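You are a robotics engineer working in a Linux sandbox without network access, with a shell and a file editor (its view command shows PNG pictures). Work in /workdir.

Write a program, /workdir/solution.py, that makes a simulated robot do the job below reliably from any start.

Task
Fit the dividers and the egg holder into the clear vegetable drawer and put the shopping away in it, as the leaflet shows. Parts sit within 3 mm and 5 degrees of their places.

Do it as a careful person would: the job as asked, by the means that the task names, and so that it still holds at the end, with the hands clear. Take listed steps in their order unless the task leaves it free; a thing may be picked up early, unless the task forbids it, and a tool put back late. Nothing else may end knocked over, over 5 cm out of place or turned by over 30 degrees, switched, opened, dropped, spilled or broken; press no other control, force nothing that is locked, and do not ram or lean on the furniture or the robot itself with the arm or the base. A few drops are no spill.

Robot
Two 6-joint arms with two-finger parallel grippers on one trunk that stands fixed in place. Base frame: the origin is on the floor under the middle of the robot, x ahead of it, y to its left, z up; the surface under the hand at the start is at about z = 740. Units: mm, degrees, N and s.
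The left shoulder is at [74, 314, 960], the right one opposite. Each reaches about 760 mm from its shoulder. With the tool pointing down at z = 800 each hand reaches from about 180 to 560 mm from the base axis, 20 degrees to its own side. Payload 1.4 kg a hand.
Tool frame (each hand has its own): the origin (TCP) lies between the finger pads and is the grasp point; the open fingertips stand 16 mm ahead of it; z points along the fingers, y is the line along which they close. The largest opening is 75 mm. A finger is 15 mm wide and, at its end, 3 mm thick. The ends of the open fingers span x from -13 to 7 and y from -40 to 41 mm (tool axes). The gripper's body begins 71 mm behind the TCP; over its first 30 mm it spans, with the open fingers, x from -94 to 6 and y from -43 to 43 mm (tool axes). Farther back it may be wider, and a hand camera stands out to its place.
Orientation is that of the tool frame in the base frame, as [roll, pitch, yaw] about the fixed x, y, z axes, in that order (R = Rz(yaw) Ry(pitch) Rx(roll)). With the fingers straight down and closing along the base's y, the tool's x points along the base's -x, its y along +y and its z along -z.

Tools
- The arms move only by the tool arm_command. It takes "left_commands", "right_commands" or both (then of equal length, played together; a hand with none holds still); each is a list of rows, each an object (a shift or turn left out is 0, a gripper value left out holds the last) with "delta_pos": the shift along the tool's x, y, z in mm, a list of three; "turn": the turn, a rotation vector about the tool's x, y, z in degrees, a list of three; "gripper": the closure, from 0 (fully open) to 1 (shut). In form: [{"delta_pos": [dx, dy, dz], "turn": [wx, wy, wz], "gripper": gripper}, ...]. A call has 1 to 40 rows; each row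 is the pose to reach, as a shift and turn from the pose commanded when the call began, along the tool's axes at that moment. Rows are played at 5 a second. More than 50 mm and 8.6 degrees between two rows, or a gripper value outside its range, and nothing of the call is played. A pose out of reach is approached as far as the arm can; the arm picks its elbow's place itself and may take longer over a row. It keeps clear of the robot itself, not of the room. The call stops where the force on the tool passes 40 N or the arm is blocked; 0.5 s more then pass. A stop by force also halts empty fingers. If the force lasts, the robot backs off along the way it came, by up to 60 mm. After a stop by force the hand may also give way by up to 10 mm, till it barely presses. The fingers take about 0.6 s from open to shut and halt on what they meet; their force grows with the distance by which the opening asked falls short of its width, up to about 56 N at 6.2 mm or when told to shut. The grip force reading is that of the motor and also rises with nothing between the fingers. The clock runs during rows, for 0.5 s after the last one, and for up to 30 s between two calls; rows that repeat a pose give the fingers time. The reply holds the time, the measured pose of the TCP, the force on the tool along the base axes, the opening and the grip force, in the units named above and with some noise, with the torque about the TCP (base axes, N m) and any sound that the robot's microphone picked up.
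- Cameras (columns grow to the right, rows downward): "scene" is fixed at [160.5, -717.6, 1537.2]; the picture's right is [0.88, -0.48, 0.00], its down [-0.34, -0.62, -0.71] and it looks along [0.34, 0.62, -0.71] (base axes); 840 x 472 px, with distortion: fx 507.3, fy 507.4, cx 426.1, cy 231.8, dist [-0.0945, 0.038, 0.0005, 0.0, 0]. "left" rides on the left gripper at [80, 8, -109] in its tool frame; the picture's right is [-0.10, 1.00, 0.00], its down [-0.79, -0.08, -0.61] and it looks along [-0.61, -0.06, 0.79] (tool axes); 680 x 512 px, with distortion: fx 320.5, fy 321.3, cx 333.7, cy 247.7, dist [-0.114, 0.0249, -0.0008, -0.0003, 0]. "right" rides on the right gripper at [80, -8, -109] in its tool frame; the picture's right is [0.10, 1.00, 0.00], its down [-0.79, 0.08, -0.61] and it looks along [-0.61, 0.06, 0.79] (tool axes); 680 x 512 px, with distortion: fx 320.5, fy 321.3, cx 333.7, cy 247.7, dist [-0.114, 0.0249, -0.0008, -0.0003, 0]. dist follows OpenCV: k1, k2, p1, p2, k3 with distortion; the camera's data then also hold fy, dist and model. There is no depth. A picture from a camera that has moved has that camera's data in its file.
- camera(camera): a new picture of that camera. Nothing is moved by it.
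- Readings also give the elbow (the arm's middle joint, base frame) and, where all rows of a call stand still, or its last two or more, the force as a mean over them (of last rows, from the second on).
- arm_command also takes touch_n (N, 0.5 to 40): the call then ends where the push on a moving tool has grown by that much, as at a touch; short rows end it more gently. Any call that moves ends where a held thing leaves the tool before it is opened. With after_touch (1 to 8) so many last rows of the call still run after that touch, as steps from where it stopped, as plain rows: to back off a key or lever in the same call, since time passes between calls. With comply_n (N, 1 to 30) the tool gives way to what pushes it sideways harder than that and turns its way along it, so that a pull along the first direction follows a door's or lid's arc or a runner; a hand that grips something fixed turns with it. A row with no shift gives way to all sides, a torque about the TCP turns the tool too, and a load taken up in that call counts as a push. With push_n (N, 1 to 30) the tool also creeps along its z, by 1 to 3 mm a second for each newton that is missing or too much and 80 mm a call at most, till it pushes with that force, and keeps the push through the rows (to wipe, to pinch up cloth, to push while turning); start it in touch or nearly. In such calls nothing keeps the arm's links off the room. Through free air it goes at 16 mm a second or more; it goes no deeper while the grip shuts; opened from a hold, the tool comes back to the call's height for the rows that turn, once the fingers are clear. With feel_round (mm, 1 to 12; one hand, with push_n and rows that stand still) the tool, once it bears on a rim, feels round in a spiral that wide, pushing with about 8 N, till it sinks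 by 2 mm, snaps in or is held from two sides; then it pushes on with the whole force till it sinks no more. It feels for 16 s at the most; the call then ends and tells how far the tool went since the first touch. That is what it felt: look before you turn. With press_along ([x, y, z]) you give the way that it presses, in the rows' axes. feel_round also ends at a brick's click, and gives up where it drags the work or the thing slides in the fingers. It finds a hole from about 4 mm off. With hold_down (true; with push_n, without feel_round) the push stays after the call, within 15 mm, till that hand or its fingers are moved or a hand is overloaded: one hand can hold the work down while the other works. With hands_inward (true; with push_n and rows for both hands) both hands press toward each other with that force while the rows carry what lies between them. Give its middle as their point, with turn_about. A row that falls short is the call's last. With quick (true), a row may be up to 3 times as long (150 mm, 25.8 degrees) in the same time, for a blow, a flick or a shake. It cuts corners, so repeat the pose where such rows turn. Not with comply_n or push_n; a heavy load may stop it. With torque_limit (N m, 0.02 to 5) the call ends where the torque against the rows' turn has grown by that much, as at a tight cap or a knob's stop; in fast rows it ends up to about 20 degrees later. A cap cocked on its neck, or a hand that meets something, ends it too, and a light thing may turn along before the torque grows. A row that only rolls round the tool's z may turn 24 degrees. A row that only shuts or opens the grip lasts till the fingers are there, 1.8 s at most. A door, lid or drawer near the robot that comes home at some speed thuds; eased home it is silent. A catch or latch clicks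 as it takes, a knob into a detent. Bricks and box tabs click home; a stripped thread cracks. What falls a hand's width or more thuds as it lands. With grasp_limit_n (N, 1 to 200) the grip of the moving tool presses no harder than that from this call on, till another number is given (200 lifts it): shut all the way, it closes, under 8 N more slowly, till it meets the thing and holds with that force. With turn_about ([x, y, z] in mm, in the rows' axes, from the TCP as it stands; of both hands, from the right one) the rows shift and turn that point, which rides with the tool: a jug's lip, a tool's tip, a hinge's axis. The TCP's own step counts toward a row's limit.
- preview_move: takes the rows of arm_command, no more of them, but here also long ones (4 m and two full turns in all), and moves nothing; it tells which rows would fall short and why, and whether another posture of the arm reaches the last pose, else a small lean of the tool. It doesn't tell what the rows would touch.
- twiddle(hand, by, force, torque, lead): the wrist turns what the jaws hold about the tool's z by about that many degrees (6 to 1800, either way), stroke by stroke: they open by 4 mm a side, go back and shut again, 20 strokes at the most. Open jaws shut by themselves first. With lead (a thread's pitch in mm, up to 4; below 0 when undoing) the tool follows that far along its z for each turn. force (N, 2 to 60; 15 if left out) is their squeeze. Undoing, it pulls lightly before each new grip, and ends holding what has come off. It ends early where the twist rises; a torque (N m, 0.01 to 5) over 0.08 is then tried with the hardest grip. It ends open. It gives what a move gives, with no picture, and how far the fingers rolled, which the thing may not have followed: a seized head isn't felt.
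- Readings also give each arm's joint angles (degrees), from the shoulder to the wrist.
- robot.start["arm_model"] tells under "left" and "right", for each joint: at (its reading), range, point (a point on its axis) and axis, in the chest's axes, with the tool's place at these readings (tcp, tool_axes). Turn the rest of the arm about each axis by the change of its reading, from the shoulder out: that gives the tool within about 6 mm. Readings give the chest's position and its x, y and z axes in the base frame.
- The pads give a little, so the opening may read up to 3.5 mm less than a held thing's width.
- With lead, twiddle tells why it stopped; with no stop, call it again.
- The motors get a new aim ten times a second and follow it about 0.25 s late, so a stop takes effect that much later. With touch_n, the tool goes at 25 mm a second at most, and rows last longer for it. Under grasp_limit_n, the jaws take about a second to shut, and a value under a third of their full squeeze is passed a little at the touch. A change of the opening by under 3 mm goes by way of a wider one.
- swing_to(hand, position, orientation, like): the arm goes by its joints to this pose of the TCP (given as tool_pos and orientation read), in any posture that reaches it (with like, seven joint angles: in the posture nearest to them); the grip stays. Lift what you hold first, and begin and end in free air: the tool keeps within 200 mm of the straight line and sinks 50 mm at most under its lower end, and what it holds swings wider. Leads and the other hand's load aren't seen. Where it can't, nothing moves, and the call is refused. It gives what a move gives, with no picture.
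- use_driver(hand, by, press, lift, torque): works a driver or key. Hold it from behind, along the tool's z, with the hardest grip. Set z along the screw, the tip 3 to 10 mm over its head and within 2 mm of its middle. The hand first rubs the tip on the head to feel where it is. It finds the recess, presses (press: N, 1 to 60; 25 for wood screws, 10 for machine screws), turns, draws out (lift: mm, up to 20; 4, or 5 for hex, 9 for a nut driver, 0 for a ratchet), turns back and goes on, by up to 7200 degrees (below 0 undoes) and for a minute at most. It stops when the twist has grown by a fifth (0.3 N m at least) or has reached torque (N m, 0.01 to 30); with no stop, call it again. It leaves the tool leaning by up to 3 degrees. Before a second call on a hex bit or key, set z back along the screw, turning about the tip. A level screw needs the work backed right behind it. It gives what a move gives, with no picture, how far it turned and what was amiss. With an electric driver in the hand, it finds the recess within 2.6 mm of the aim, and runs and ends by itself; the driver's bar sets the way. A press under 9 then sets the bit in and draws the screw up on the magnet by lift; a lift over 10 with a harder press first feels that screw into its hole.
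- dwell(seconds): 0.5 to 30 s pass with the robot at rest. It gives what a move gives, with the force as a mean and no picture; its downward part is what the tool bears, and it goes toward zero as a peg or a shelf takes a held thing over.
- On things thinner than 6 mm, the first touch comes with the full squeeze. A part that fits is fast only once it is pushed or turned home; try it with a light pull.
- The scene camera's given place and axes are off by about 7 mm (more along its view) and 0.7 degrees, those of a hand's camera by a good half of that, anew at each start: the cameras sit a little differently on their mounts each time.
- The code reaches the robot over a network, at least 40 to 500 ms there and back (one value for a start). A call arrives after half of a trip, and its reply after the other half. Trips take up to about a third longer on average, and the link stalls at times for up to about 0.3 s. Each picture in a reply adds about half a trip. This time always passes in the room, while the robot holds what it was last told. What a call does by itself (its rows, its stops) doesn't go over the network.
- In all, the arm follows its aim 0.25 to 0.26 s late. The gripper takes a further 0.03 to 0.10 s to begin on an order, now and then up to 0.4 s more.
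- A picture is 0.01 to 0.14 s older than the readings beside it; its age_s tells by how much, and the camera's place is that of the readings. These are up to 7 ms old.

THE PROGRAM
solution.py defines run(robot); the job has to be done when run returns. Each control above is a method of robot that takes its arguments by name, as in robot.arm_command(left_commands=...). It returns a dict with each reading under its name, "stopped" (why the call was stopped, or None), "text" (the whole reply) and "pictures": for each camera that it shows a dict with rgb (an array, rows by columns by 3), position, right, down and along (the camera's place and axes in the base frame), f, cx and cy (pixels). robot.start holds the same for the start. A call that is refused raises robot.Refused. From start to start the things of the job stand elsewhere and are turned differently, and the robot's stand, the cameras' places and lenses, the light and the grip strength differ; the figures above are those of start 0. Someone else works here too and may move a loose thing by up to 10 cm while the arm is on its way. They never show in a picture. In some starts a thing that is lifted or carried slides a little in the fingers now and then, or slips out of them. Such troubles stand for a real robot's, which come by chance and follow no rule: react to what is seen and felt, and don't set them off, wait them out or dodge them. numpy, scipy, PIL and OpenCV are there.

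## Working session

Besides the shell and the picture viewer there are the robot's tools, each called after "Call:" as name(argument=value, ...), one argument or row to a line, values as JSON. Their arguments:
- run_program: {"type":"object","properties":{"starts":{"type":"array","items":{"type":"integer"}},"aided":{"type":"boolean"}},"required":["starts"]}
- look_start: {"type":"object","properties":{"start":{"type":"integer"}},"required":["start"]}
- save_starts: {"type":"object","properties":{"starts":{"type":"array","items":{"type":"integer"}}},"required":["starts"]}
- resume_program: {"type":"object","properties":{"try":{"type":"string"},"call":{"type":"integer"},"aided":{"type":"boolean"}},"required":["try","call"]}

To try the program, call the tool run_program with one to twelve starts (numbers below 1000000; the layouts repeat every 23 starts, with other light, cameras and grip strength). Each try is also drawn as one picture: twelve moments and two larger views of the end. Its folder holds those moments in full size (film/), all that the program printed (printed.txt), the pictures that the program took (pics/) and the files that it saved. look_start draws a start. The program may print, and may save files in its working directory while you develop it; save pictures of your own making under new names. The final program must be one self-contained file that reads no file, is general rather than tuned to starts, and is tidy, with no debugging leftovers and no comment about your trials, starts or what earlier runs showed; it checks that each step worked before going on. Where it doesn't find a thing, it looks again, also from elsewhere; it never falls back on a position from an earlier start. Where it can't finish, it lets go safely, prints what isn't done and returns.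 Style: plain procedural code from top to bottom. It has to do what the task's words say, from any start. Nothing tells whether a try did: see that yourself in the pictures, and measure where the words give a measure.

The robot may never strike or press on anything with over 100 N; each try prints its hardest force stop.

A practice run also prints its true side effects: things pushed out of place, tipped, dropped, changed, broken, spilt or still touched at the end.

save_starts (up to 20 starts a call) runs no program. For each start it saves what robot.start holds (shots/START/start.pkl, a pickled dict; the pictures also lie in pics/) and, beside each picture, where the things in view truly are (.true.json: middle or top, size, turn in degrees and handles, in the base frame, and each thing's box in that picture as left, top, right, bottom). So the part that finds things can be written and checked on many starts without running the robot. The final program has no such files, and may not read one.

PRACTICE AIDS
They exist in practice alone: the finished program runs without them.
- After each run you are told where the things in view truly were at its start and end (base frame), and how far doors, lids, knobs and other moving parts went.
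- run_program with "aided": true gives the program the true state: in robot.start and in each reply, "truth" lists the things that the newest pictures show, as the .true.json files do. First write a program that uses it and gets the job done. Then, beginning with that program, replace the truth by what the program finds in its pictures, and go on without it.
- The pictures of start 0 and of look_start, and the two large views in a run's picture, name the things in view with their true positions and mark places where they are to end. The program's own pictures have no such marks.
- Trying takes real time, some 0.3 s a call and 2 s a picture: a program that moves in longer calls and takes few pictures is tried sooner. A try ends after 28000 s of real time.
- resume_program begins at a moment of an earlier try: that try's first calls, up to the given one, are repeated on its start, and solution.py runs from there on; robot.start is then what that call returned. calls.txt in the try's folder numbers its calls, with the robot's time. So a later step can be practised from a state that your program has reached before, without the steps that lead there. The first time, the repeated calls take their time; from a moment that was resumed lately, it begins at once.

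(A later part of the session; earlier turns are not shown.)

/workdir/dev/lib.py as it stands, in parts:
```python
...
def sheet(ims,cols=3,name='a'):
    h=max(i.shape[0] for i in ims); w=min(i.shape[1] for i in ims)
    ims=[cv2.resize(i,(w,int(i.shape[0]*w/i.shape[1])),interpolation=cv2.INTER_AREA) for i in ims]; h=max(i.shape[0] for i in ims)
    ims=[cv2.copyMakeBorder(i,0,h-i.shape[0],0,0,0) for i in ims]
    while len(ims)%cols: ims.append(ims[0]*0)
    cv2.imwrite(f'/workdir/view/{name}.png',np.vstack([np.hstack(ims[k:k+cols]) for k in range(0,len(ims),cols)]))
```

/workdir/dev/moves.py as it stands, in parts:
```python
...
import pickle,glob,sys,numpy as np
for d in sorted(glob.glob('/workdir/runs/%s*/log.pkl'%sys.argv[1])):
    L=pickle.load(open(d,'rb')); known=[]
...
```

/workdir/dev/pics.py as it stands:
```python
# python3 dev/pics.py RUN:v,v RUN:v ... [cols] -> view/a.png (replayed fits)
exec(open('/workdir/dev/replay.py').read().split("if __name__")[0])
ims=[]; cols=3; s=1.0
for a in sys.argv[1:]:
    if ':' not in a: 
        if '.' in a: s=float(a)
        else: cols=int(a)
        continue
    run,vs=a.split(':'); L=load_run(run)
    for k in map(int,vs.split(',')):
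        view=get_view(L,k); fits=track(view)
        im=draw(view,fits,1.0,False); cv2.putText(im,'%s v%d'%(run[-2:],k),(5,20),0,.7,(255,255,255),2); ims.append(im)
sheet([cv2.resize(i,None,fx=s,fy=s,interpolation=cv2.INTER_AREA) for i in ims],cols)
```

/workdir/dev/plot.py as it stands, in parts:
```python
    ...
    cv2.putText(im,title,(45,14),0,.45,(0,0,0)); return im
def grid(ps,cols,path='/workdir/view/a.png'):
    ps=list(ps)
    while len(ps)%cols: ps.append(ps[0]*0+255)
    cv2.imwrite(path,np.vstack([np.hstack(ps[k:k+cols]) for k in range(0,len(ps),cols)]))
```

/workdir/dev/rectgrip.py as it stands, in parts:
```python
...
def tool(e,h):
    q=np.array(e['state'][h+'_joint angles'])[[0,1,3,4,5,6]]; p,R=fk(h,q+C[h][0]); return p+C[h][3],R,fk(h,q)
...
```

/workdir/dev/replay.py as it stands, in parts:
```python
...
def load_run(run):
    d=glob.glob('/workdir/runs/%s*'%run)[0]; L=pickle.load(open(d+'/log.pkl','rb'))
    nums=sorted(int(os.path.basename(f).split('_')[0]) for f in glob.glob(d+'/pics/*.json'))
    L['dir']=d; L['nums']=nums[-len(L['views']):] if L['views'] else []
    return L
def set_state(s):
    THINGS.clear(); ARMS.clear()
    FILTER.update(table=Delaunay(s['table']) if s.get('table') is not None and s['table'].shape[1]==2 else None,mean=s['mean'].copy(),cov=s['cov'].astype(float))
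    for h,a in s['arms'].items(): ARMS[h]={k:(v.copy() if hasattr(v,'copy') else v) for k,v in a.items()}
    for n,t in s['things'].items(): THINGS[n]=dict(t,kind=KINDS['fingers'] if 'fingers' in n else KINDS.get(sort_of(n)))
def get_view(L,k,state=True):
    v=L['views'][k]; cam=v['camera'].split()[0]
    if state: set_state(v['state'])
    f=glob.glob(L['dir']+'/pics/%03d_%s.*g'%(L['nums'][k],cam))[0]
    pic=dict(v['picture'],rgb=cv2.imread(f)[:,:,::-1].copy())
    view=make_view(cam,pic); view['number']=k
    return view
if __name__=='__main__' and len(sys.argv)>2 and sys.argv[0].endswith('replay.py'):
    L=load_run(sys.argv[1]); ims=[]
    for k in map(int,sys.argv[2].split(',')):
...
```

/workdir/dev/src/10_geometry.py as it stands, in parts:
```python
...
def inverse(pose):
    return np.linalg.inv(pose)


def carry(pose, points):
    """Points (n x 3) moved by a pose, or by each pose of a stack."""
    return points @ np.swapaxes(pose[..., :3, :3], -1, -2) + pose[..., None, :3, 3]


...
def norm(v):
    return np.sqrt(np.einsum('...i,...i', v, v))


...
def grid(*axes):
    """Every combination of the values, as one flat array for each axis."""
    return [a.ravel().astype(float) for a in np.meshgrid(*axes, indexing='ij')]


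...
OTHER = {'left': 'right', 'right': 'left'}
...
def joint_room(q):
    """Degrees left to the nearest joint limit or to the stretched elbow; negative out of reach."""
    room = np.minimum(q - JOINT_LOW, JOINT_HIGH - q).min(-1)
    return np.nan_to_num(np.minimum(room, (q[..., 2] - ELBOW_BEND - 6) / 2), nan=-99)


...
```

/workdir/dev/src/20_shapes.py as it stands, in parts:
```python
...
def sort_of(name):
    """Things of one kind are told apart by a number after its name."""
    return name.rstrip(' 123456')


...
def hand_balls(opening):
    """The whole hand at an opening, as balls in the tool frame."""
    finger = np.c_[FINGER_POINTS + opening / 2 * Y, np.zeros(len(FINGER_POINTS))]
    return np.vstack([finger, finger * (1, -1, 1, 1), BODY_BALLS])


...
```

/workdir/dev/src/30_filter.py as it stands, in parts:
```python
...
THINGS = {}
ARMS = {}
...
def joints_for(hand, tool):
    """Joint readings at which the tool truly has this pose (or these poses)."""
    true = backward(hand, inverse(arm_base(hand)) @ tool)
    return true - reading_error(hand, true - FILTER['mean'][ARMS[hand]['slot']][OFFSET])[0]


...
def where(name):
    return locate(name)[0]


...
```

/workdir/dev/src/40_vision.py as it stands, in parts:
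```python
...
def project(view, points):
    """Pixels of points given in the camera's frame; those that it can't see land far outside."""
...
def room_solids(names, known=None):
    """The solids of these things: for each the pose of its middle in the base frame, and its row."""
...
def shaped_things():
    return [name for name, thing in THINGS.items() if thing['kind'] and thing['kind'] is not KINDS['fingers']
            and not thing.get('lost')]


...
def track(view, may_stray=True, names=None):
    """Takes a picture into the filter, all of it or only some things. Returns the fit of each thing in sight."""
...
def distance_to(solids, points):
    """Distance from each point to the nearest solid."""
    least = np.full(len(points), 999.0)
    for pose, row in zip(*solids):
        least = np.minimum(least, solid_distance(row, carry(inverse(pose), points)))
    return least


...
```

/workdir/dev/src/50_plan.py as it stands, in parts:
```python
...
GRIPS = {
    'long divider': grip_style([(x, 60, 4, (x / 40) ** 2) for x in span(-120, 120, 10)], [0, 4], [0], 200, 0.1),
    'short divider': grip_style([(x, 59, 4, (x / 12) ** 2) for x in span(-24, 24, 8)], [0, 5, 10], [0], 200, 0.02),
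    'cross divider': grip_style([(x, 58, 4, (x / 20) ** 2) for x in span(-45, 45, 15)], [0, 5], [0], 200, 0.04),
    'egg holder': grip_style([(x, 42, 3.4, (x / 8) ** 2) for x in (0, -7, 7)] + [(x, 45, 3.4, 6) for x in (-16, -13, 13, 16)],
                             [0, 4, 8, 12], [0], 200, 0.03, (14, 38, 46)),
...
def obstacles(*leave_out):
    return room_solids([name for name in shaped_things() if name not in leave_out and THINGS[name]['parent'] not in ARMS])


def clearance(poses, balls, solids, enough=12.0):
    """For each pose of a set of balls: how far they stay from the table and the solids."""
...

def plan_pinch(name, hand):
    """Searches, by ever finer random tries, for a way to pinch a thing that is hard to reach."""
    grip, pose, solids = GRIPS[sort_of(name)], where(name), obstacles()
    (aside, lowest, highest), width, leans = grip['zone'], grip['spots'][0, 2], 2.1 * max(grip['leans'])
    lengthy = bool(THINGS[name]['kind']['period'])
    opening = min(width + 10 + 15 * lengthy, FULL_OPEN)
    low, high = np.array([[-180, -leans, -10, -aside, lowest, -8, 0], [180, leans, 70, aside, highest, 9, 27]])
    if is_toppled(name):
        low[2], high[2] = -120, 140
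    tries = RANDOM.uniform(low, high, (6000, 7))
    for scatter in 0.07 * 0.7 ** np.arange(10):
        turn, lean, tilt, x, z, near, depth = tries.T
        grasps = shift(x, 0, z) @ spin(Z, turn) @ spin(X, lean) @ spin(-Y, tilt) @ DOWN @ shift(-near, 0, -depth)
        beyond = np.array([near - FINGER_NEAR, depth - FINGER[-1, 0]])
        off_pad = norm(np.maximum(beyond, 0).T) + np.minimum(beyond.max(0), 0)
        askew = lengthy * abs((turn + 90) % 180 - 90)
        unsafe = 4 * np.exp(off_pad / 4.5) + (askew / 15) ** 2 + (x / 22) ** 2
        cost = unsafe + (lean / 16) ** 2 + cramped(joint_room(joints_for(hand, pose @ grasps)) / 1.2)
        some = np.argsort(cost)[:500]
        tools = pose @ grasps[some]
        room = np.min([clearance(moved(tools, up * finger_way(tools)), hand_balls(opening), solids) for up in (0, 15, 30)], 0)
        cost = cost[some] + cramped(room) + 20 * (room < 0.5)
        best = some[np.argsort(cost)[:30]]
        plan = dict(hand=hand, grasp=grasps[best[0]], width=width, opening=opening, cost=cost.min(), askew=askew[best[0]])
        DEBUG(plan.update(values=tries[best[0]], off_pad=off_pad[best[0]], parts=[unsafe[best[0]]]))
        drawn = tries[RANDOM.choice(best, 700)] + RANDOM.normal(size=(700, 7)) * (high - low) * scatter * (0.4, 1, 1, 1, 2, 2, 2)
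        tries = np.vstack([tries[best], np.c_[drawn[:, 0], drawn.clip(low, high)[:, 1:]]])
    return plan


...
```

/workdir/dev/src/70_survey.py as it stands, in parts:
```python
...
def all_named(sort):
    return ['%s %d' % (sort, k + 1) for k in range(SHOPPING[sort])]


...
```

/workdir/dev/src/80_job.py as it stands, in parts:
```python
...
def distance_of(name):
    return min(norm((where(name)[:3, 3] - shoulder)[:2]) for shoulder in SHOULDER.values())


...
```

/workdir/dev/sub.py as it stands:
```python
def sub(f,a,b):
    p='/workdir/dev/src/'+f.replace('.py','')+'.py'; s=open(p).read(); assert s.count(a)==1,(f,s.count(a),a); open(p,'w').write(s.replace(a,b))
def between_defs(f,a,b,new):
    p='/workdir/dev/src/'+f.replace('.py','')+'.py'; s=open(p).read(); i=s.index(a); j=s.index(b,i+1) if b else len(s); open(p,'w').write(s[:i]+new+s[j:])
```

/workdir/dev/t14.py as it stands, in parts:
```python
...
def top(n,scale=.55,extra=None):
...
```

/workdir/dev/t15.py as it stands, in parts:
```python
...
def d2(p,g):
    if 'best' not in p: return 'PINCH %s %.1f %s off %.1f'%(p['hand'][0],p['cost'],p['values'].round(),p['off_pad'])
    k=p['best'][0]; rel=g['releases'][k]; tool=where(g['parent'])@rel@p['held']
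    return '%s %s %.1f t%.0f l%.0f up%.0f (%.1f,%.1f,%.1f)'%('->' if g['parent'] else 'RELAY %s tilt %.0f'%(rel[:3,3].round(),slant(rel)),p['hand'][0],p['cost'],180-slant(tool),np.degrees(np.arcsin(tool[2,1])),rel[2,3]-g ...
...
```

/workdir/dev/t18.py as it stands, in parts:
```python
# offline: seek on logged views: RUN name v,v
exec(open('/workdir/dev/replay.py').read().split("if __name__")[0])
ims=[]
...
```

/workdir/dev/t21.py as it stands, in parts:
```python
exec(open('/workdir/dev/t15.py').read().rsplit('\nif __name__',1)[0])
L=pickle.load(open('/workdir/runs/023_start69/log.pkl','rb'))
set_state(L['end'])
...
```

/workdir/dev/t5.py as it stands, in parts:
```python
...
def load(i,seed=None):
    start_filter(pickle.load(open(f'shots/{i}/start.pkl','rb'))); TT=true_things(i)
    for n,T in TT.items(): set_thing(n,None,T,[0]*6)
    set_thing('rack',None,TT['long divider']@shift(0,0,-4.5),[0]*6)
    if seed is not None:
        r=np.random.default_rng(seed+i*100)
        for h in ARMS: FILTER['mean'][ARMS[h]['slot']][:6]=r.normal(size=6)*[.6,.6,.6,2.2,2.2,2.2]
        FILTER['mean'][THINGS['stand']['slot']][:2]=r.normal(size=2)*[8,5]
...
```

```bash
cd /workdir && grep -n -A24 ">> radish" runs/023_start71/debug.txt | cut -c1-170 | head -24; grep -n -A18 ">> radish" runs/023_start77/debug.txt | cut -c1-170 | head -18; ls runs/023_start71/film; python3 -c "
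import cv2,glob
for f in sorted(glob.glob('runs/023_start71/film/*'))+['runs/023_start71/film.png']: print(f,cv2.imread(f).shape)" | tail -4
```

```text
362:>> radish 1 to drawer right cost 14.7 [ 1.4  0.  10.5] at [296. 254.] grasp [ 8.39 -0.   28.31] tilt 40 call 409 view 155
363-  v155 r: 
364-  v156 r: 
365-   at grasp, miss [ 2.22  1.67  0.63 -0.35  0.36 -0.09] opening 74.8
366-   gripped 50.1 miss [ 1.02  0.18  0.21 -0.12  0.12  0.13]
367-  v157 r: drar=0.64/2.3/79 rad1=0.42/1.0/74
368-   slid [ 0.82  0.03 -1.16  0.09 -0.62  0.06] doubt [1.13 0.48 0.67 0.65 0.69 0.45] cost 13.5 ['right'] True
369-  v158 r: drar=0.83/3.0/68 !rad1=0.39/0.5/73
370-   stage 22 off [-1.59 -0.56  1.21 -1.59 -1.14  1.31] doubt [1.28 0.49 0.8  0.65 1.08 0.45] False
371-   at release, miss [ 5.57  2.69  4.72 -0.34  0.25  0.3 ]
372-AGAIN the radish 1 does not go down
373-  v159 r: drar=0.66/1.1/80 !rad1=0.40/0.5/73
374-   slid [ 0.  0. -0.  0. -0.  0.] doubt [2.13 0.5  1.58 0.68 2.72 0.5 ] cost 13.7 ['right'] False
375-  v160 r: drar=0.65/2.1/77 !rad1=0.40/0.2/73
376-   slid [-0.  0. -0. -0.  0.  0.] doubt [ 7.69  0.54  6.14  0.74 10.66  0.57] cost 13.7 ['right'] False
377-  v161 r: drar=0.65/1.5/78 !rad1=0.41/0.2/73
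378-   slid [ 0.  0. -0.  0.  0.  0.] doubt [10.67  0.57  8.54  0.79 14.83  0.64] cost 13.7 ['right'] False
379-  v162 r: drar=0.82/2.0/70 !rad1=0.36/0.2/73
380-   stage 22 off [-0.39 -1.35  0.83 -0.38 -1.41 -0.98] doubt [12.89  0.6  10.32  0.82 17.91  0.67] False
381-   at release, miss [ 4.73  3.2   2.63 -0.62  0.64  0.55]
382-  v163 r: drar=0.70/1.0/112
383-   ends [-0.1   5.84  0.15  0.18  0.04 -0.99] in drawer [86.34 69.1   3.15] True
384->> bottle 2 to drawer right cost 3.7 [1.7 0.  0.8] at [ 637. -529.] grasp [-2.65  0.96 47.25] tilt 40 call 432 view 164
385-  v164 r: 
421:>> radish 1 to drawer left cost 13.6 [ 0.9  0.  10.5] at [312. 399.] grasp [ 5. -0. 31.] tilt 0 call 537 view 187
422-  v187 l: !egg3=0.34/0.9/11
423-  v188 l: 
424-   at grasp, miss [-1.07  0.89 -0.    0.16  0.1  -0.02] opening 74.5
425-   gripped 50.0 miss [-1.76 -0.05 -0.05  0.07 -0.16 -0.02]
426-  strays {'egg holder': np.float64(0.46)}
427-  v189 l: drar=0.65/1.2/34 rad1=0.72/0.6/61
428-   slid [ 0.48  0.02 -0.02 -0.    0.36  0.13] doubt [0.89 0.5  0.92 0.72 0.88 0.35] cost 12.7 ['left'] True
429-  v190 l: drar=0.70/1.7/31 rad1=0.66/0.5/63
430-   stage 22 off [-0.33  1.35  1.28 -0.33  1.28  1.38] doubt [0.78 0.48 0.76 0.72 0.76 0.28] True
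431-   at release, miss [-1.74  2.65  6.39 -0.64 -0.34  0.06]
432-AGAIN the radish 1 does not go down
433-  v191 l: drar=0.64/1.4/33 !carn=0.39/0.5/12 rad1=0.72/0.3/62
434-   slid [ 0.23  0.01  0.06 -0.01 -0.21  0.02] doubt [0.83 0.48 0.9  0.75 0.86 0.28] cost 12.9 ['left'] True
435-  v192 l: drar=0.82/1.8/59 rad1=0.64/0.2/62
436-   stage 22 off [-1.3  -2.5  -0.39 -1.29 -1.78  0.69] doubt [0.74 0.46 0.75 0.75 0.75 0.24] True
437-   at release, miss [-1.68 -0.41 -2.2  -0.15 -0.15 -0.02]
438-  v193 l: drar=0.81/2.6/101
00_0s.png
01_39s.png
02_66s.png
03_137s.png
04_198s.png
05_277s.png
06_352s.png
07_487s.png
08_670s.png
09_873s.png
10_989s.png
11_1151s.png
runs/023_start71/film/09_873s.png (400, 640, 3)
runs/023_start71/film/10_989s.png (400, 640, 3)
runs/023_start71/film/11_1151s.png (400, 640, 3)
runs/023_start71/film.png (1000, 1280, 3)
```

```bash
cd /workdir && cat > dev/ends.py <<'EOF'
# python3 dev/ends.py RUN -> the last review picture pairs of each start, upright (view/a.png)
import glob,sys,cv2,numpy as np
ims=[]
for d in sorted(glob.glob('/workdir/runs/%s*'%sys.argv[1])):
    im=cv2.imread(d+'/film.png')[600:,:]
    if len(sys.argv)>2: im=im[:,:640] if sys.argv[2]=='l' else im[:,640:]
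    im=im.copy(); cv2.putText(im,d.split('start')[1],(5,395),0,1,(0,0,255),2); ims.append(im)
cols=1 if len(sys.argv)==2 else 3
while len(ims)%cols: ims.append(ims[0]*0)
cv2.imwrite('/workdir/view/a.png',np.vstack([np.hstack(ims[k:k+cols]) for k in range(0,len(ims),cols)]))
EOF
echo
```

```text
(no output)
```

View /workdir/runs/023_start71/film.png

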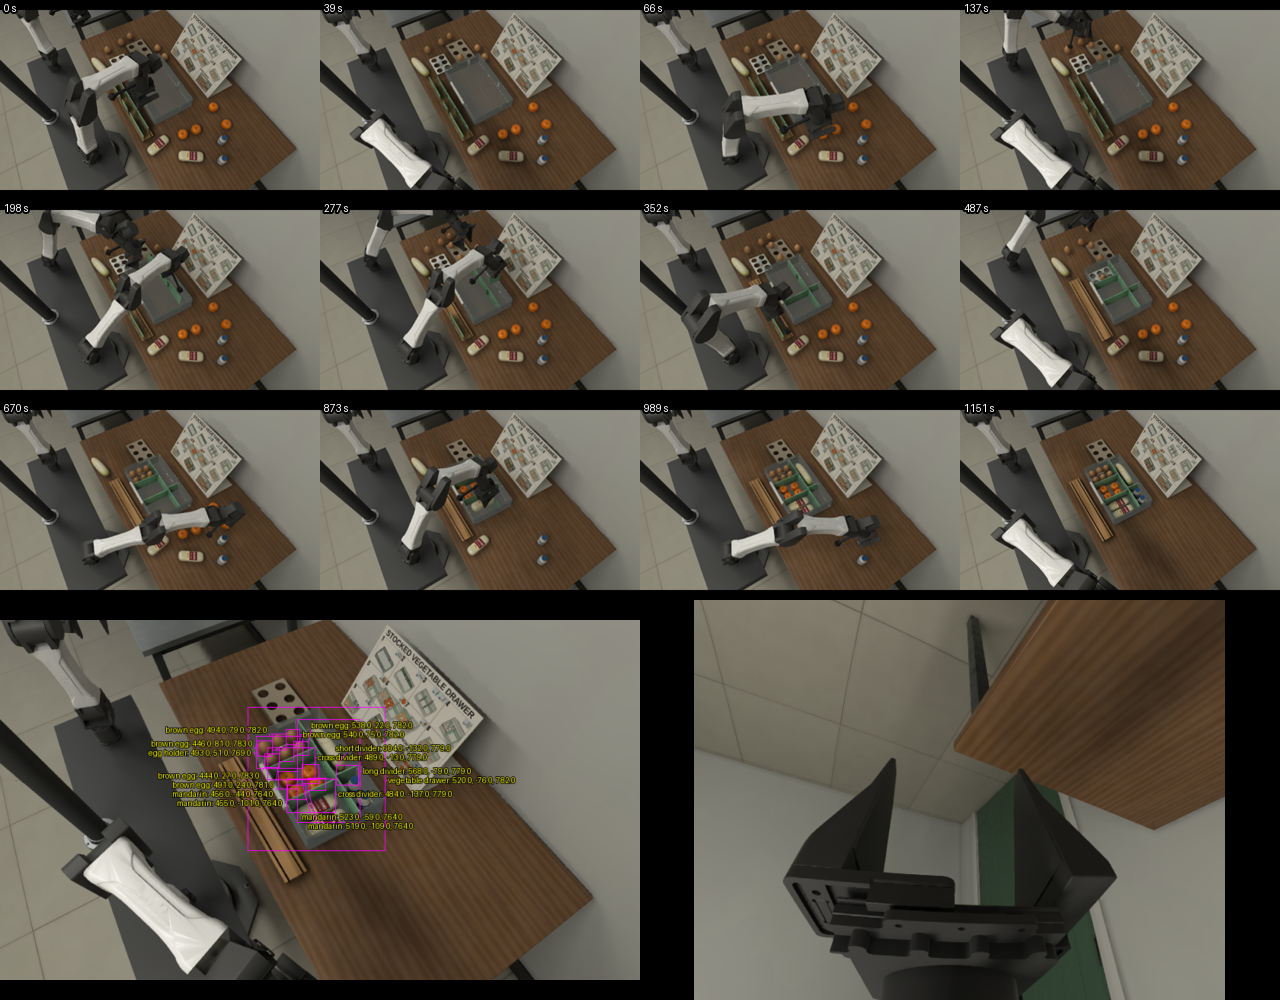

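```bash
cd /workdir && cat dev/x_base.py; ls dev/x_*; grep -n "hand_balls(" dev/src/*.py | cut -c1-150; ls runs/023_start75/pics | head -3; python3 dev/pics.py 023_start71:25,26 023_start91:28,29 2 1.0
```

```text
def x_state(run,k):
    import glob
    L=_pickle.load(open(glob.glob('/workdir/runs/%s*/log.pkl'%run)[0],'rb')); s=L['views'][k]['state']
    THINGS.clear(); ARMS.clear()
    FILTER.update(table=Delaunay(s['table']) if s.get('table') is not None and s['table'].shape[1]==2 else None,mean=s['mean'].copy(),cov=s['cov'].astype(float))
    for h,a in s['arms'].items(): ARMS[h]=a
    for n,t in s['things'].items(): THINGS[n]=dict(t,kind=KINDS['fingers'] if 'fingers' in n else KINDS.get(sort_of(n)))
dev/x_base.py
dev/x_fric.py
dev/x_pinch.py
dev/x_sweep.py
dev/src/20_shapes.py:285:def hand_balls(opening):
dev/src/40_vision.py:41:        balls = hand_balls(arm['opening'])
dev/src/50_plan.py:45:        shut, ajar = (clearance(aloft @ styles[width == across], hand_balls(across + gap), itself) for gap in (2, 14))
dev/src/50_plan.py:118:        balls = hand_balls(opening)
dev/src/50_plan.py:194:        room = np.min([clearance(moved(tools, up * finger_way(tools)), hand_balls(opening), solids) for up in (0, 15, 30)], 0)
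dev/src/50_plan.py:212:        room = np.minimum(clearance(tools, hand_balls(ARMS[hand]['opening'] + 8), obstacles(name)),
dev/src/50_plan.py:231:    room = np.array([clearance(tool[None], hand_balls(width + gap)[:-len(BODY_BALLS)], obstacles(name))[0] for gap in gaps])
dev/src/50_plan.py:238:    balls = hand_balls(ARMS[hand]['opening'])
000_left.json
000_left.png
000_right.json
```

View /workdir/view/a.png

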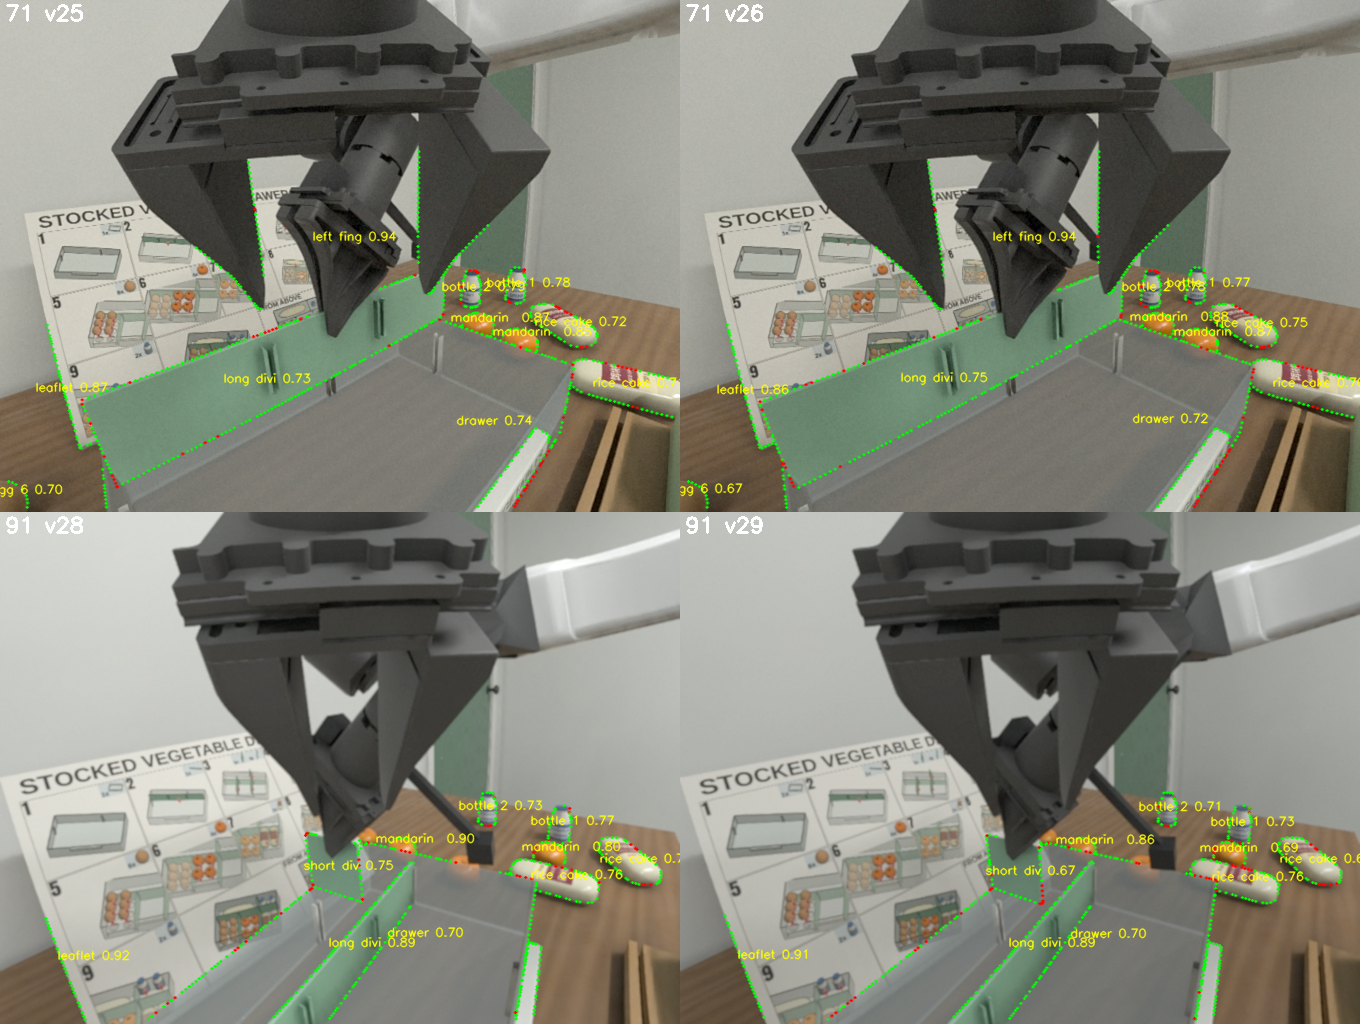

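```bash
cd /workdir && cat > dev/t22.py <<'EOF'
exec(open('/workdir/dev/replay.py').read().rsplit('\nif __name__',1)[0])
ims=[]
for run in ['023_start91','023_start69','023_start70','023_start82','023_start89','023_start75']:
    L=load_log(run) if 'load_log' in globals() else load(run)
    best=[]
    for k,v in enumerate(L['views'][:70]):
        set_state(v['state']); cam=v['camera'].split()[0]
        if cam=='scene': continue
        o=OTHER[cam]; p=(inverse(where(cam+' camera'))@where(o+' camera'))[:3,3]
        if p[2]>100 and abs(p[0]/p[2])<.8 and abs(p[1]/p[2])<.6: best.append((norm(p),k))
    for _,k in sorted(best)[:9:4]:
        view=get_view(L,k); track(view); cam=view['camera'].split()[0]; o=OTHER[cam]
        T=inverse(where(view['camera']))@where(o+' camera')
        C=np.stack(grid([-11,11],[-11,11],[-25,-3]),-1); at=project(view,carry(T,C)); c=at.mean(0); s=5
        im=view['picture']['rgb'][:,:,::-1]; M=np.float32([[s,0,150-s*c[0]],[0,s,150-s*c[1]]]); im=cv2.warpAffine((255*(im/255.)**.6).astype(np.uint8),M,(300,300),flags=cv2.INTER_CUBIC)
        P=((at-c)*s+150).astype(int)
        for i in range(8):
            for j in range(i):
                if (C[i]!=C[j]).sum()==1: cv2.line(im,tuple(P[i].tolist()),tuple(P[j].tolist()),(0,255,0),1,16)
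        im=np.ascontiguousarray(im[::-1,::-1]); cv2.putText(im,'%s %s v%d'%(o,run[-2:],k),(4,14),0,.5,(0,0,255),1); ims.append(im)
sheet(ims,5)
EOF
sed -n 1,7p dev/replay.py; python3 dev/t22.py 2>&1 | tail -3
```

```text
exec(open('/workdir/dev/lib.py').read())
import re
def load_run(run):
    d=glob.glob('/workdir/runs/%s*'%run)[0]; L=pickle.load(open(d+'/log.pkl','rb'))
    nums=sorted(int(os.path.basename(f).split('_')[0]) for f in glob.glob(d+'/pics/*.json'))
    L['dir']=d; L['nums']=nums[-len(L['views']):] if L['views'] else []
    return L
    L=load_log(run) if 'load_log' in globals() else load(run)
                                                    ^^^^
NameError: name 'load' is not defined
```

View /workdir/view/a.png

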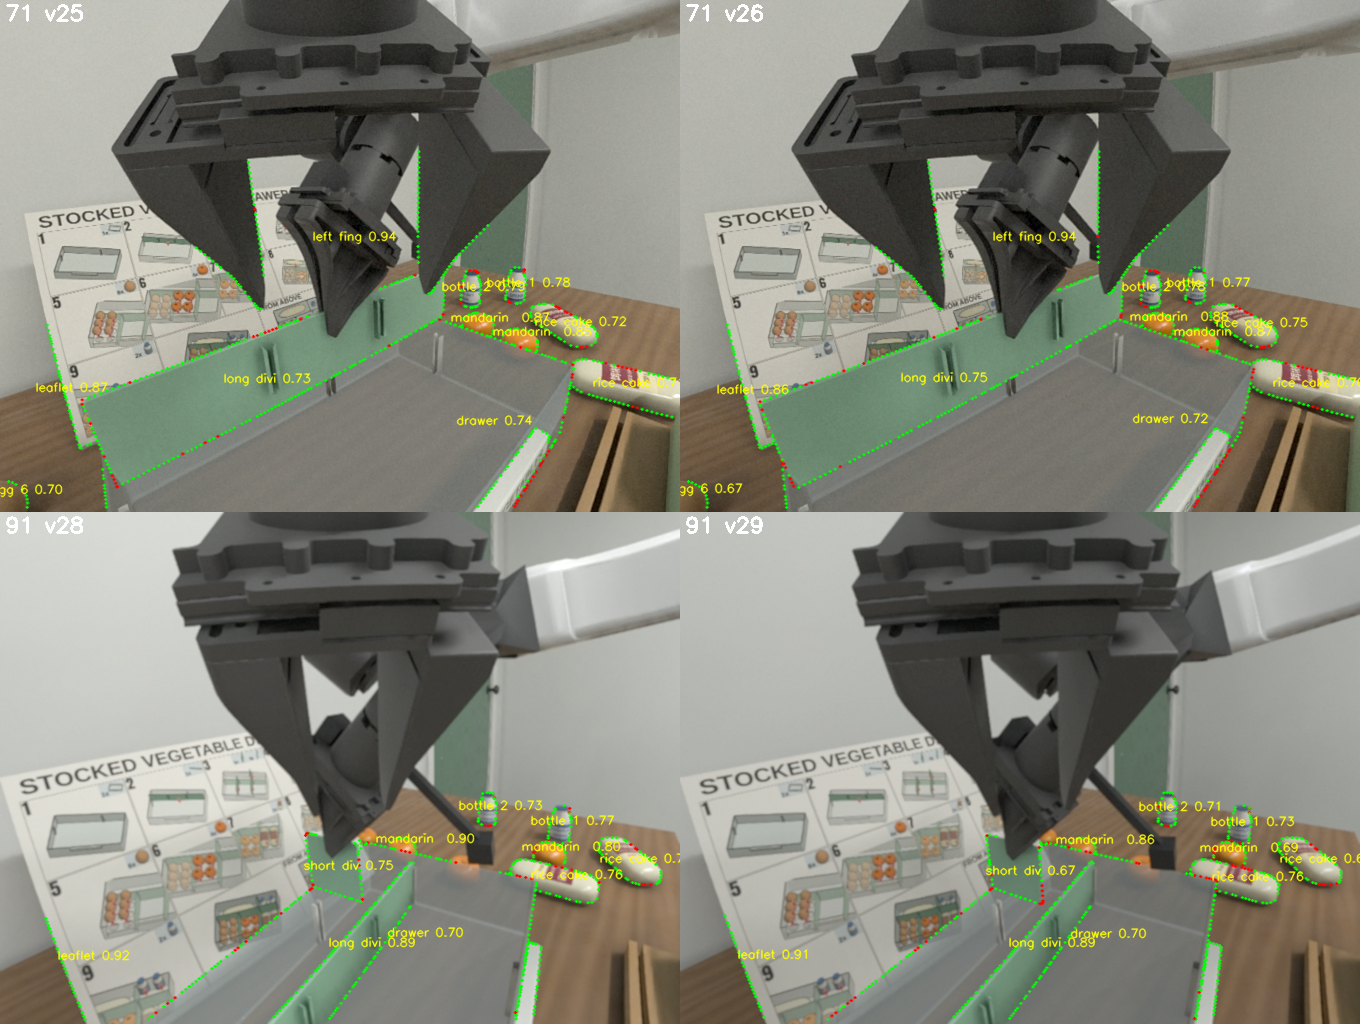

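```bash
cd /workdir && sed -i "s/L=load_log(run) if 'load_log' in globals() else load(run)/L=load_run(run)/" dev/t22.py && python3 dev/t22.py 2>&1 | tail -3
```

```text
  strays {'cross divider 2': np.float64(0.48)}
```

View /workdir/view/a.png

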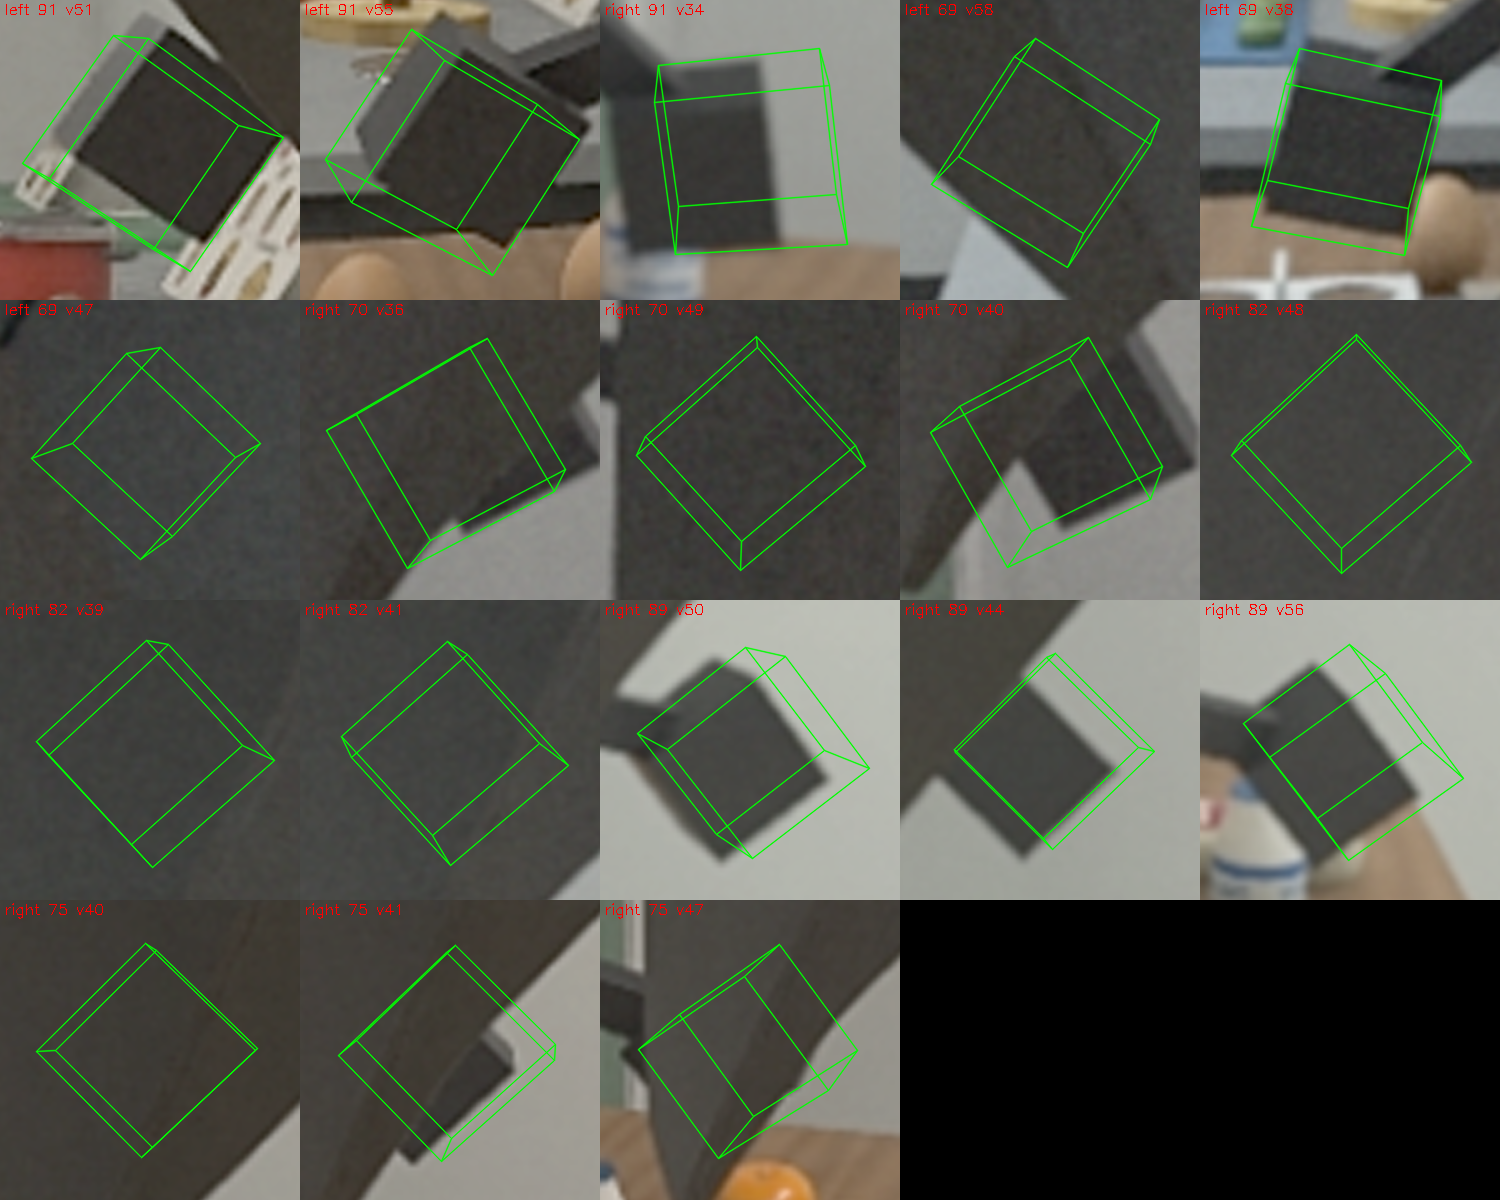

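```bash
cd /workdir && cat > dev/t22.py <<'EOF'
exec(open('/workdir/dev/replay.py').read().rsplit('\nif __name__',1)[0])
ims=[]
for run,ks in [('023_start91',[51,55,34,28,29]),('023_start69',[38,39,40]),('023_start70',[40]),('023_start89',[50,44,56]),('023_start71',[25,26,27])]:
    L=load_run(run)
    for k in ks:
        view=get_view(L,k); track(view); cam=view['camera'].split()[0]; o=OTHER[cam]
        T=inverse(where(view['camera']))@where(o)@THINGS[o+' camera']['base']
        a,b,c_=map(float,sys.argv[1:4])
        C=np.stack(grid([-a,a],[-a,a],[b,c_]),-1); at=project(view,carry(T,C)); c=at.mean(0); s=4.5
        im=view['picture']['rgb'][:,:,::-1]; M=np.float32([[s,0,150-s*c[0]],[0,s,150-s*c[1]]]); im=cv2.warpAffine((255*(im/255.)**.6).astype(np.uint8),M,(300,300),flags=cv2.INTER_CUBIC)
        P=((at-c)*s+150).astype(int)
        for i in range(8):
            for j in range(i):
                if (C[i]!=C[j]).sum()==1: cv2.line(im,tuple(P[i].tolist()),tuple(P[j].tolist()),(0,0,255) if C[i,2]==C[j,2]==c_ else (0,255,0),1,16)
        im=np.ascontiguousarray(im[::-1,::-1]); cv2.putText(im,'%s %s v%d'%(o,run[-2:],k),(4,14),0,.5,(0,0,255),1); ims.append(im)
sheet(ims,5)
EOF
python3 dev/t22.py 10 -24 -4 2>&1 | tail -3
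```

```text
(no output)
```

View /workdir/view/a.png

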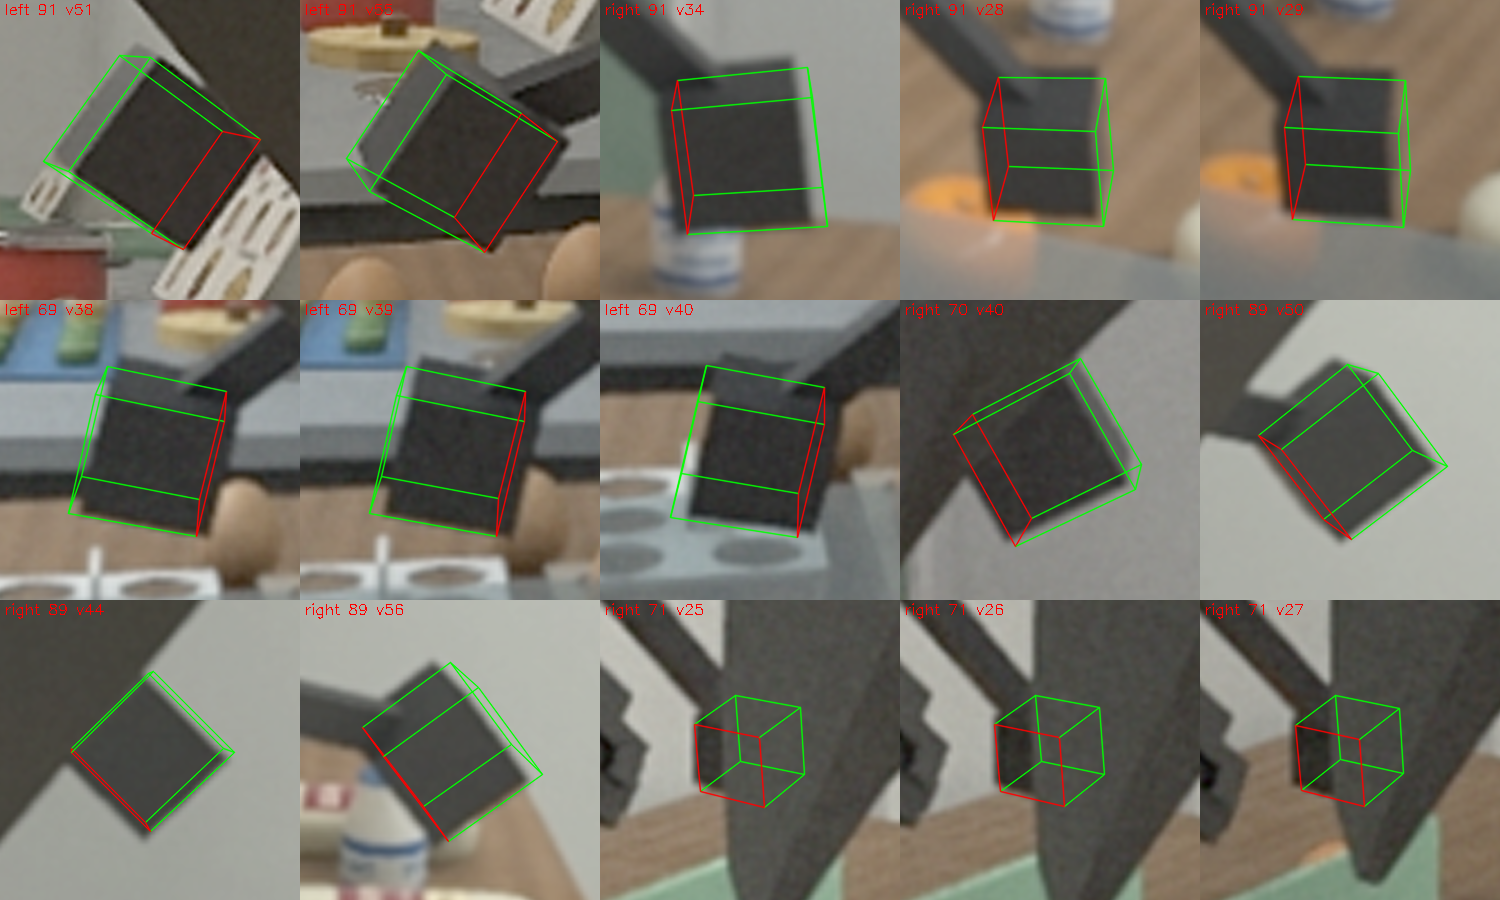

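```bash
cd /workdir && python3 - <<'EOF'
exec(open('/workdir/dev/sub.py').read())
sub('50_plan','''def plan_pinch(name, hand):
    """Searches, by ever finer random tries, for a way to pinch a thing that is hard to reach."""
    grip, pose, solids = GRIPS[sort_of(name)], where(name), obstacles()
''','''def slim_hand(hand, opening):
    """The hand's balls with just its own camera's cube, for when every millimetre counts."""
    cube = carry(THINGS[hand + ' camera']['base'], np.stack(grid([-9, 0, 9], [-9, 0, 9], [-21, -12, -3]), -1))
    return np.vstack([hand_balls(opening)[:-12], np.c_[cube, np.ones(len(cube))]])


def plan_pinch(name, hand, solids):
    """Searches, by ever finer random tries, for a way to pinch a thing that is hard to reach."""
    grip, pose = GRIPS[sort_of(name)], where(name)
''')
sub('50_plan',"hand_balls(opening), solids) for up in (0, 15, 30)], 0)","slim_hand(hand, opening), solids) for up in (0, 15, 30)], 0)")
sub('50_plan',"clearance(tools, hand_balls(ARMS[hand]['opening'] + 8), obstacles(name)),","clearance(tools, slim_hand(hand, ARMS[hand]['opening'] + 8), obstacles(name)),")
EOF
cat > dev/t23.py <<'EOF'
exec(open('/workdir/dev/t15.py').read().rsplit('\nif __name__',1)[0])
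ims=[]
for run,k,nm in [('023_start75',117,'mandarin 2'),('023_start89',120,'mandarin 4'),('023_start82',120,'mandarin 4'),('023_start91',137,'mandarin 3'),('023_start77',None,None)]:
    L=load_run(run)
    if k is None:
        k=[i for i,v in enumerate(L['views']) if 'cross divider 1' in v['state']['things'] and v['state']['things']['cross divider 1']['parent']=='drawer'][0]
    set_state(L['views'][k]['state']); nm=nm or max(all_named('mandarin'),key=distance_of)
    print(run,nm,'r %.0f'%distance_of(nm))
    for lab,sol in (('all',obstacles()),('free',room_solids([nm]))):
        p=plan_pinch(nm,'right',sol); tool=where(nm)@p['grasp']
        print('  ',lab,d2(p,None),'room %.1f joint %.1f'%(clearance(tool[None],slim_hand('right',62),sol)[0],joint_room(joints_for('right',tool))),{o:round(clearance(tool[None],slim_hand('right',62),room_solids([o]),30)[0]) for o in shaped_things() if o!=nm and distance_to(room_solids([o]),carry(tool,slim_hand('right',62)[:,:3])).min()<25})
    ims.append(top(int(run[-2:]),.5))
sheet(ims,2)
EOF
python3 dev/t23.py
```

```text
023_start75 mandarin 2 r 743
   all PINCH r 6.6 [  1. -19.  60.   0.  19.   6.  15.] off -0.5 room 4.6 joint 5.6 {'bottle 1': 5}
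   free PINCH r 6.5 [  2. -19.  60.   0.  19.   6.  15.] off -0.6 room 4.7 joint 5.5 {'bottle 1': 5}
023_start89 mandarin 4 r 741
   all PINCH r 12.1 [-39.  29.  59.   0.  19.   7.  17.] off 1.5 room 3.3 joint 4.4 {'drawer': 3, 'leaflet': 3, 'bottle 1': 3}
   free PINCH r 8.9 [  9. -26.  61.   0.  19.   6.  16.] off 0.0 room 4.1 joint 4.8 {'leaflet': 4, 'bottle 1': -23}
023_start82 mandarin 4 r 732
   all PINCH r 5.9 [  0. -18.  57.   0.  19.   5.  15.] off -1.1 room 4.9 joint 5.6 {}
   free PINCH r 5.9 [ -1. -18.  57.   0.  19.   5.  15.] off -1.1 room 4.9 joint 5.6 {}
023_start91 mandarin 3 r 730
   all PINCH r 6.1 [ 22. -21.  60.   0.  19.   5.  14.] off -1.4 room 4.7 joint 5.7 {'leaflet': 5}
   free PINCH r 6.1 [ 23. -21.  60.   0.  19.   5.  14.] off -1.5 room 4.5 joint 6.1 {'leaflet': 5}
023_start77 mandarin 3 r 706
   all PINCH r 1.0 [ 1.  0. 55.  0. 18. -2.  7.] off -8.6 room 6.2 joint 10.3 {'leaflet': 6, 'mandarin 4': 6}
   free PINCH r 0.9 [-1.  0. 55.  0. 19. -3.  7.] off -9.3 room 6.0 joint 10.3 {'leaflet': 6, 'mandarin 4': 6}
```

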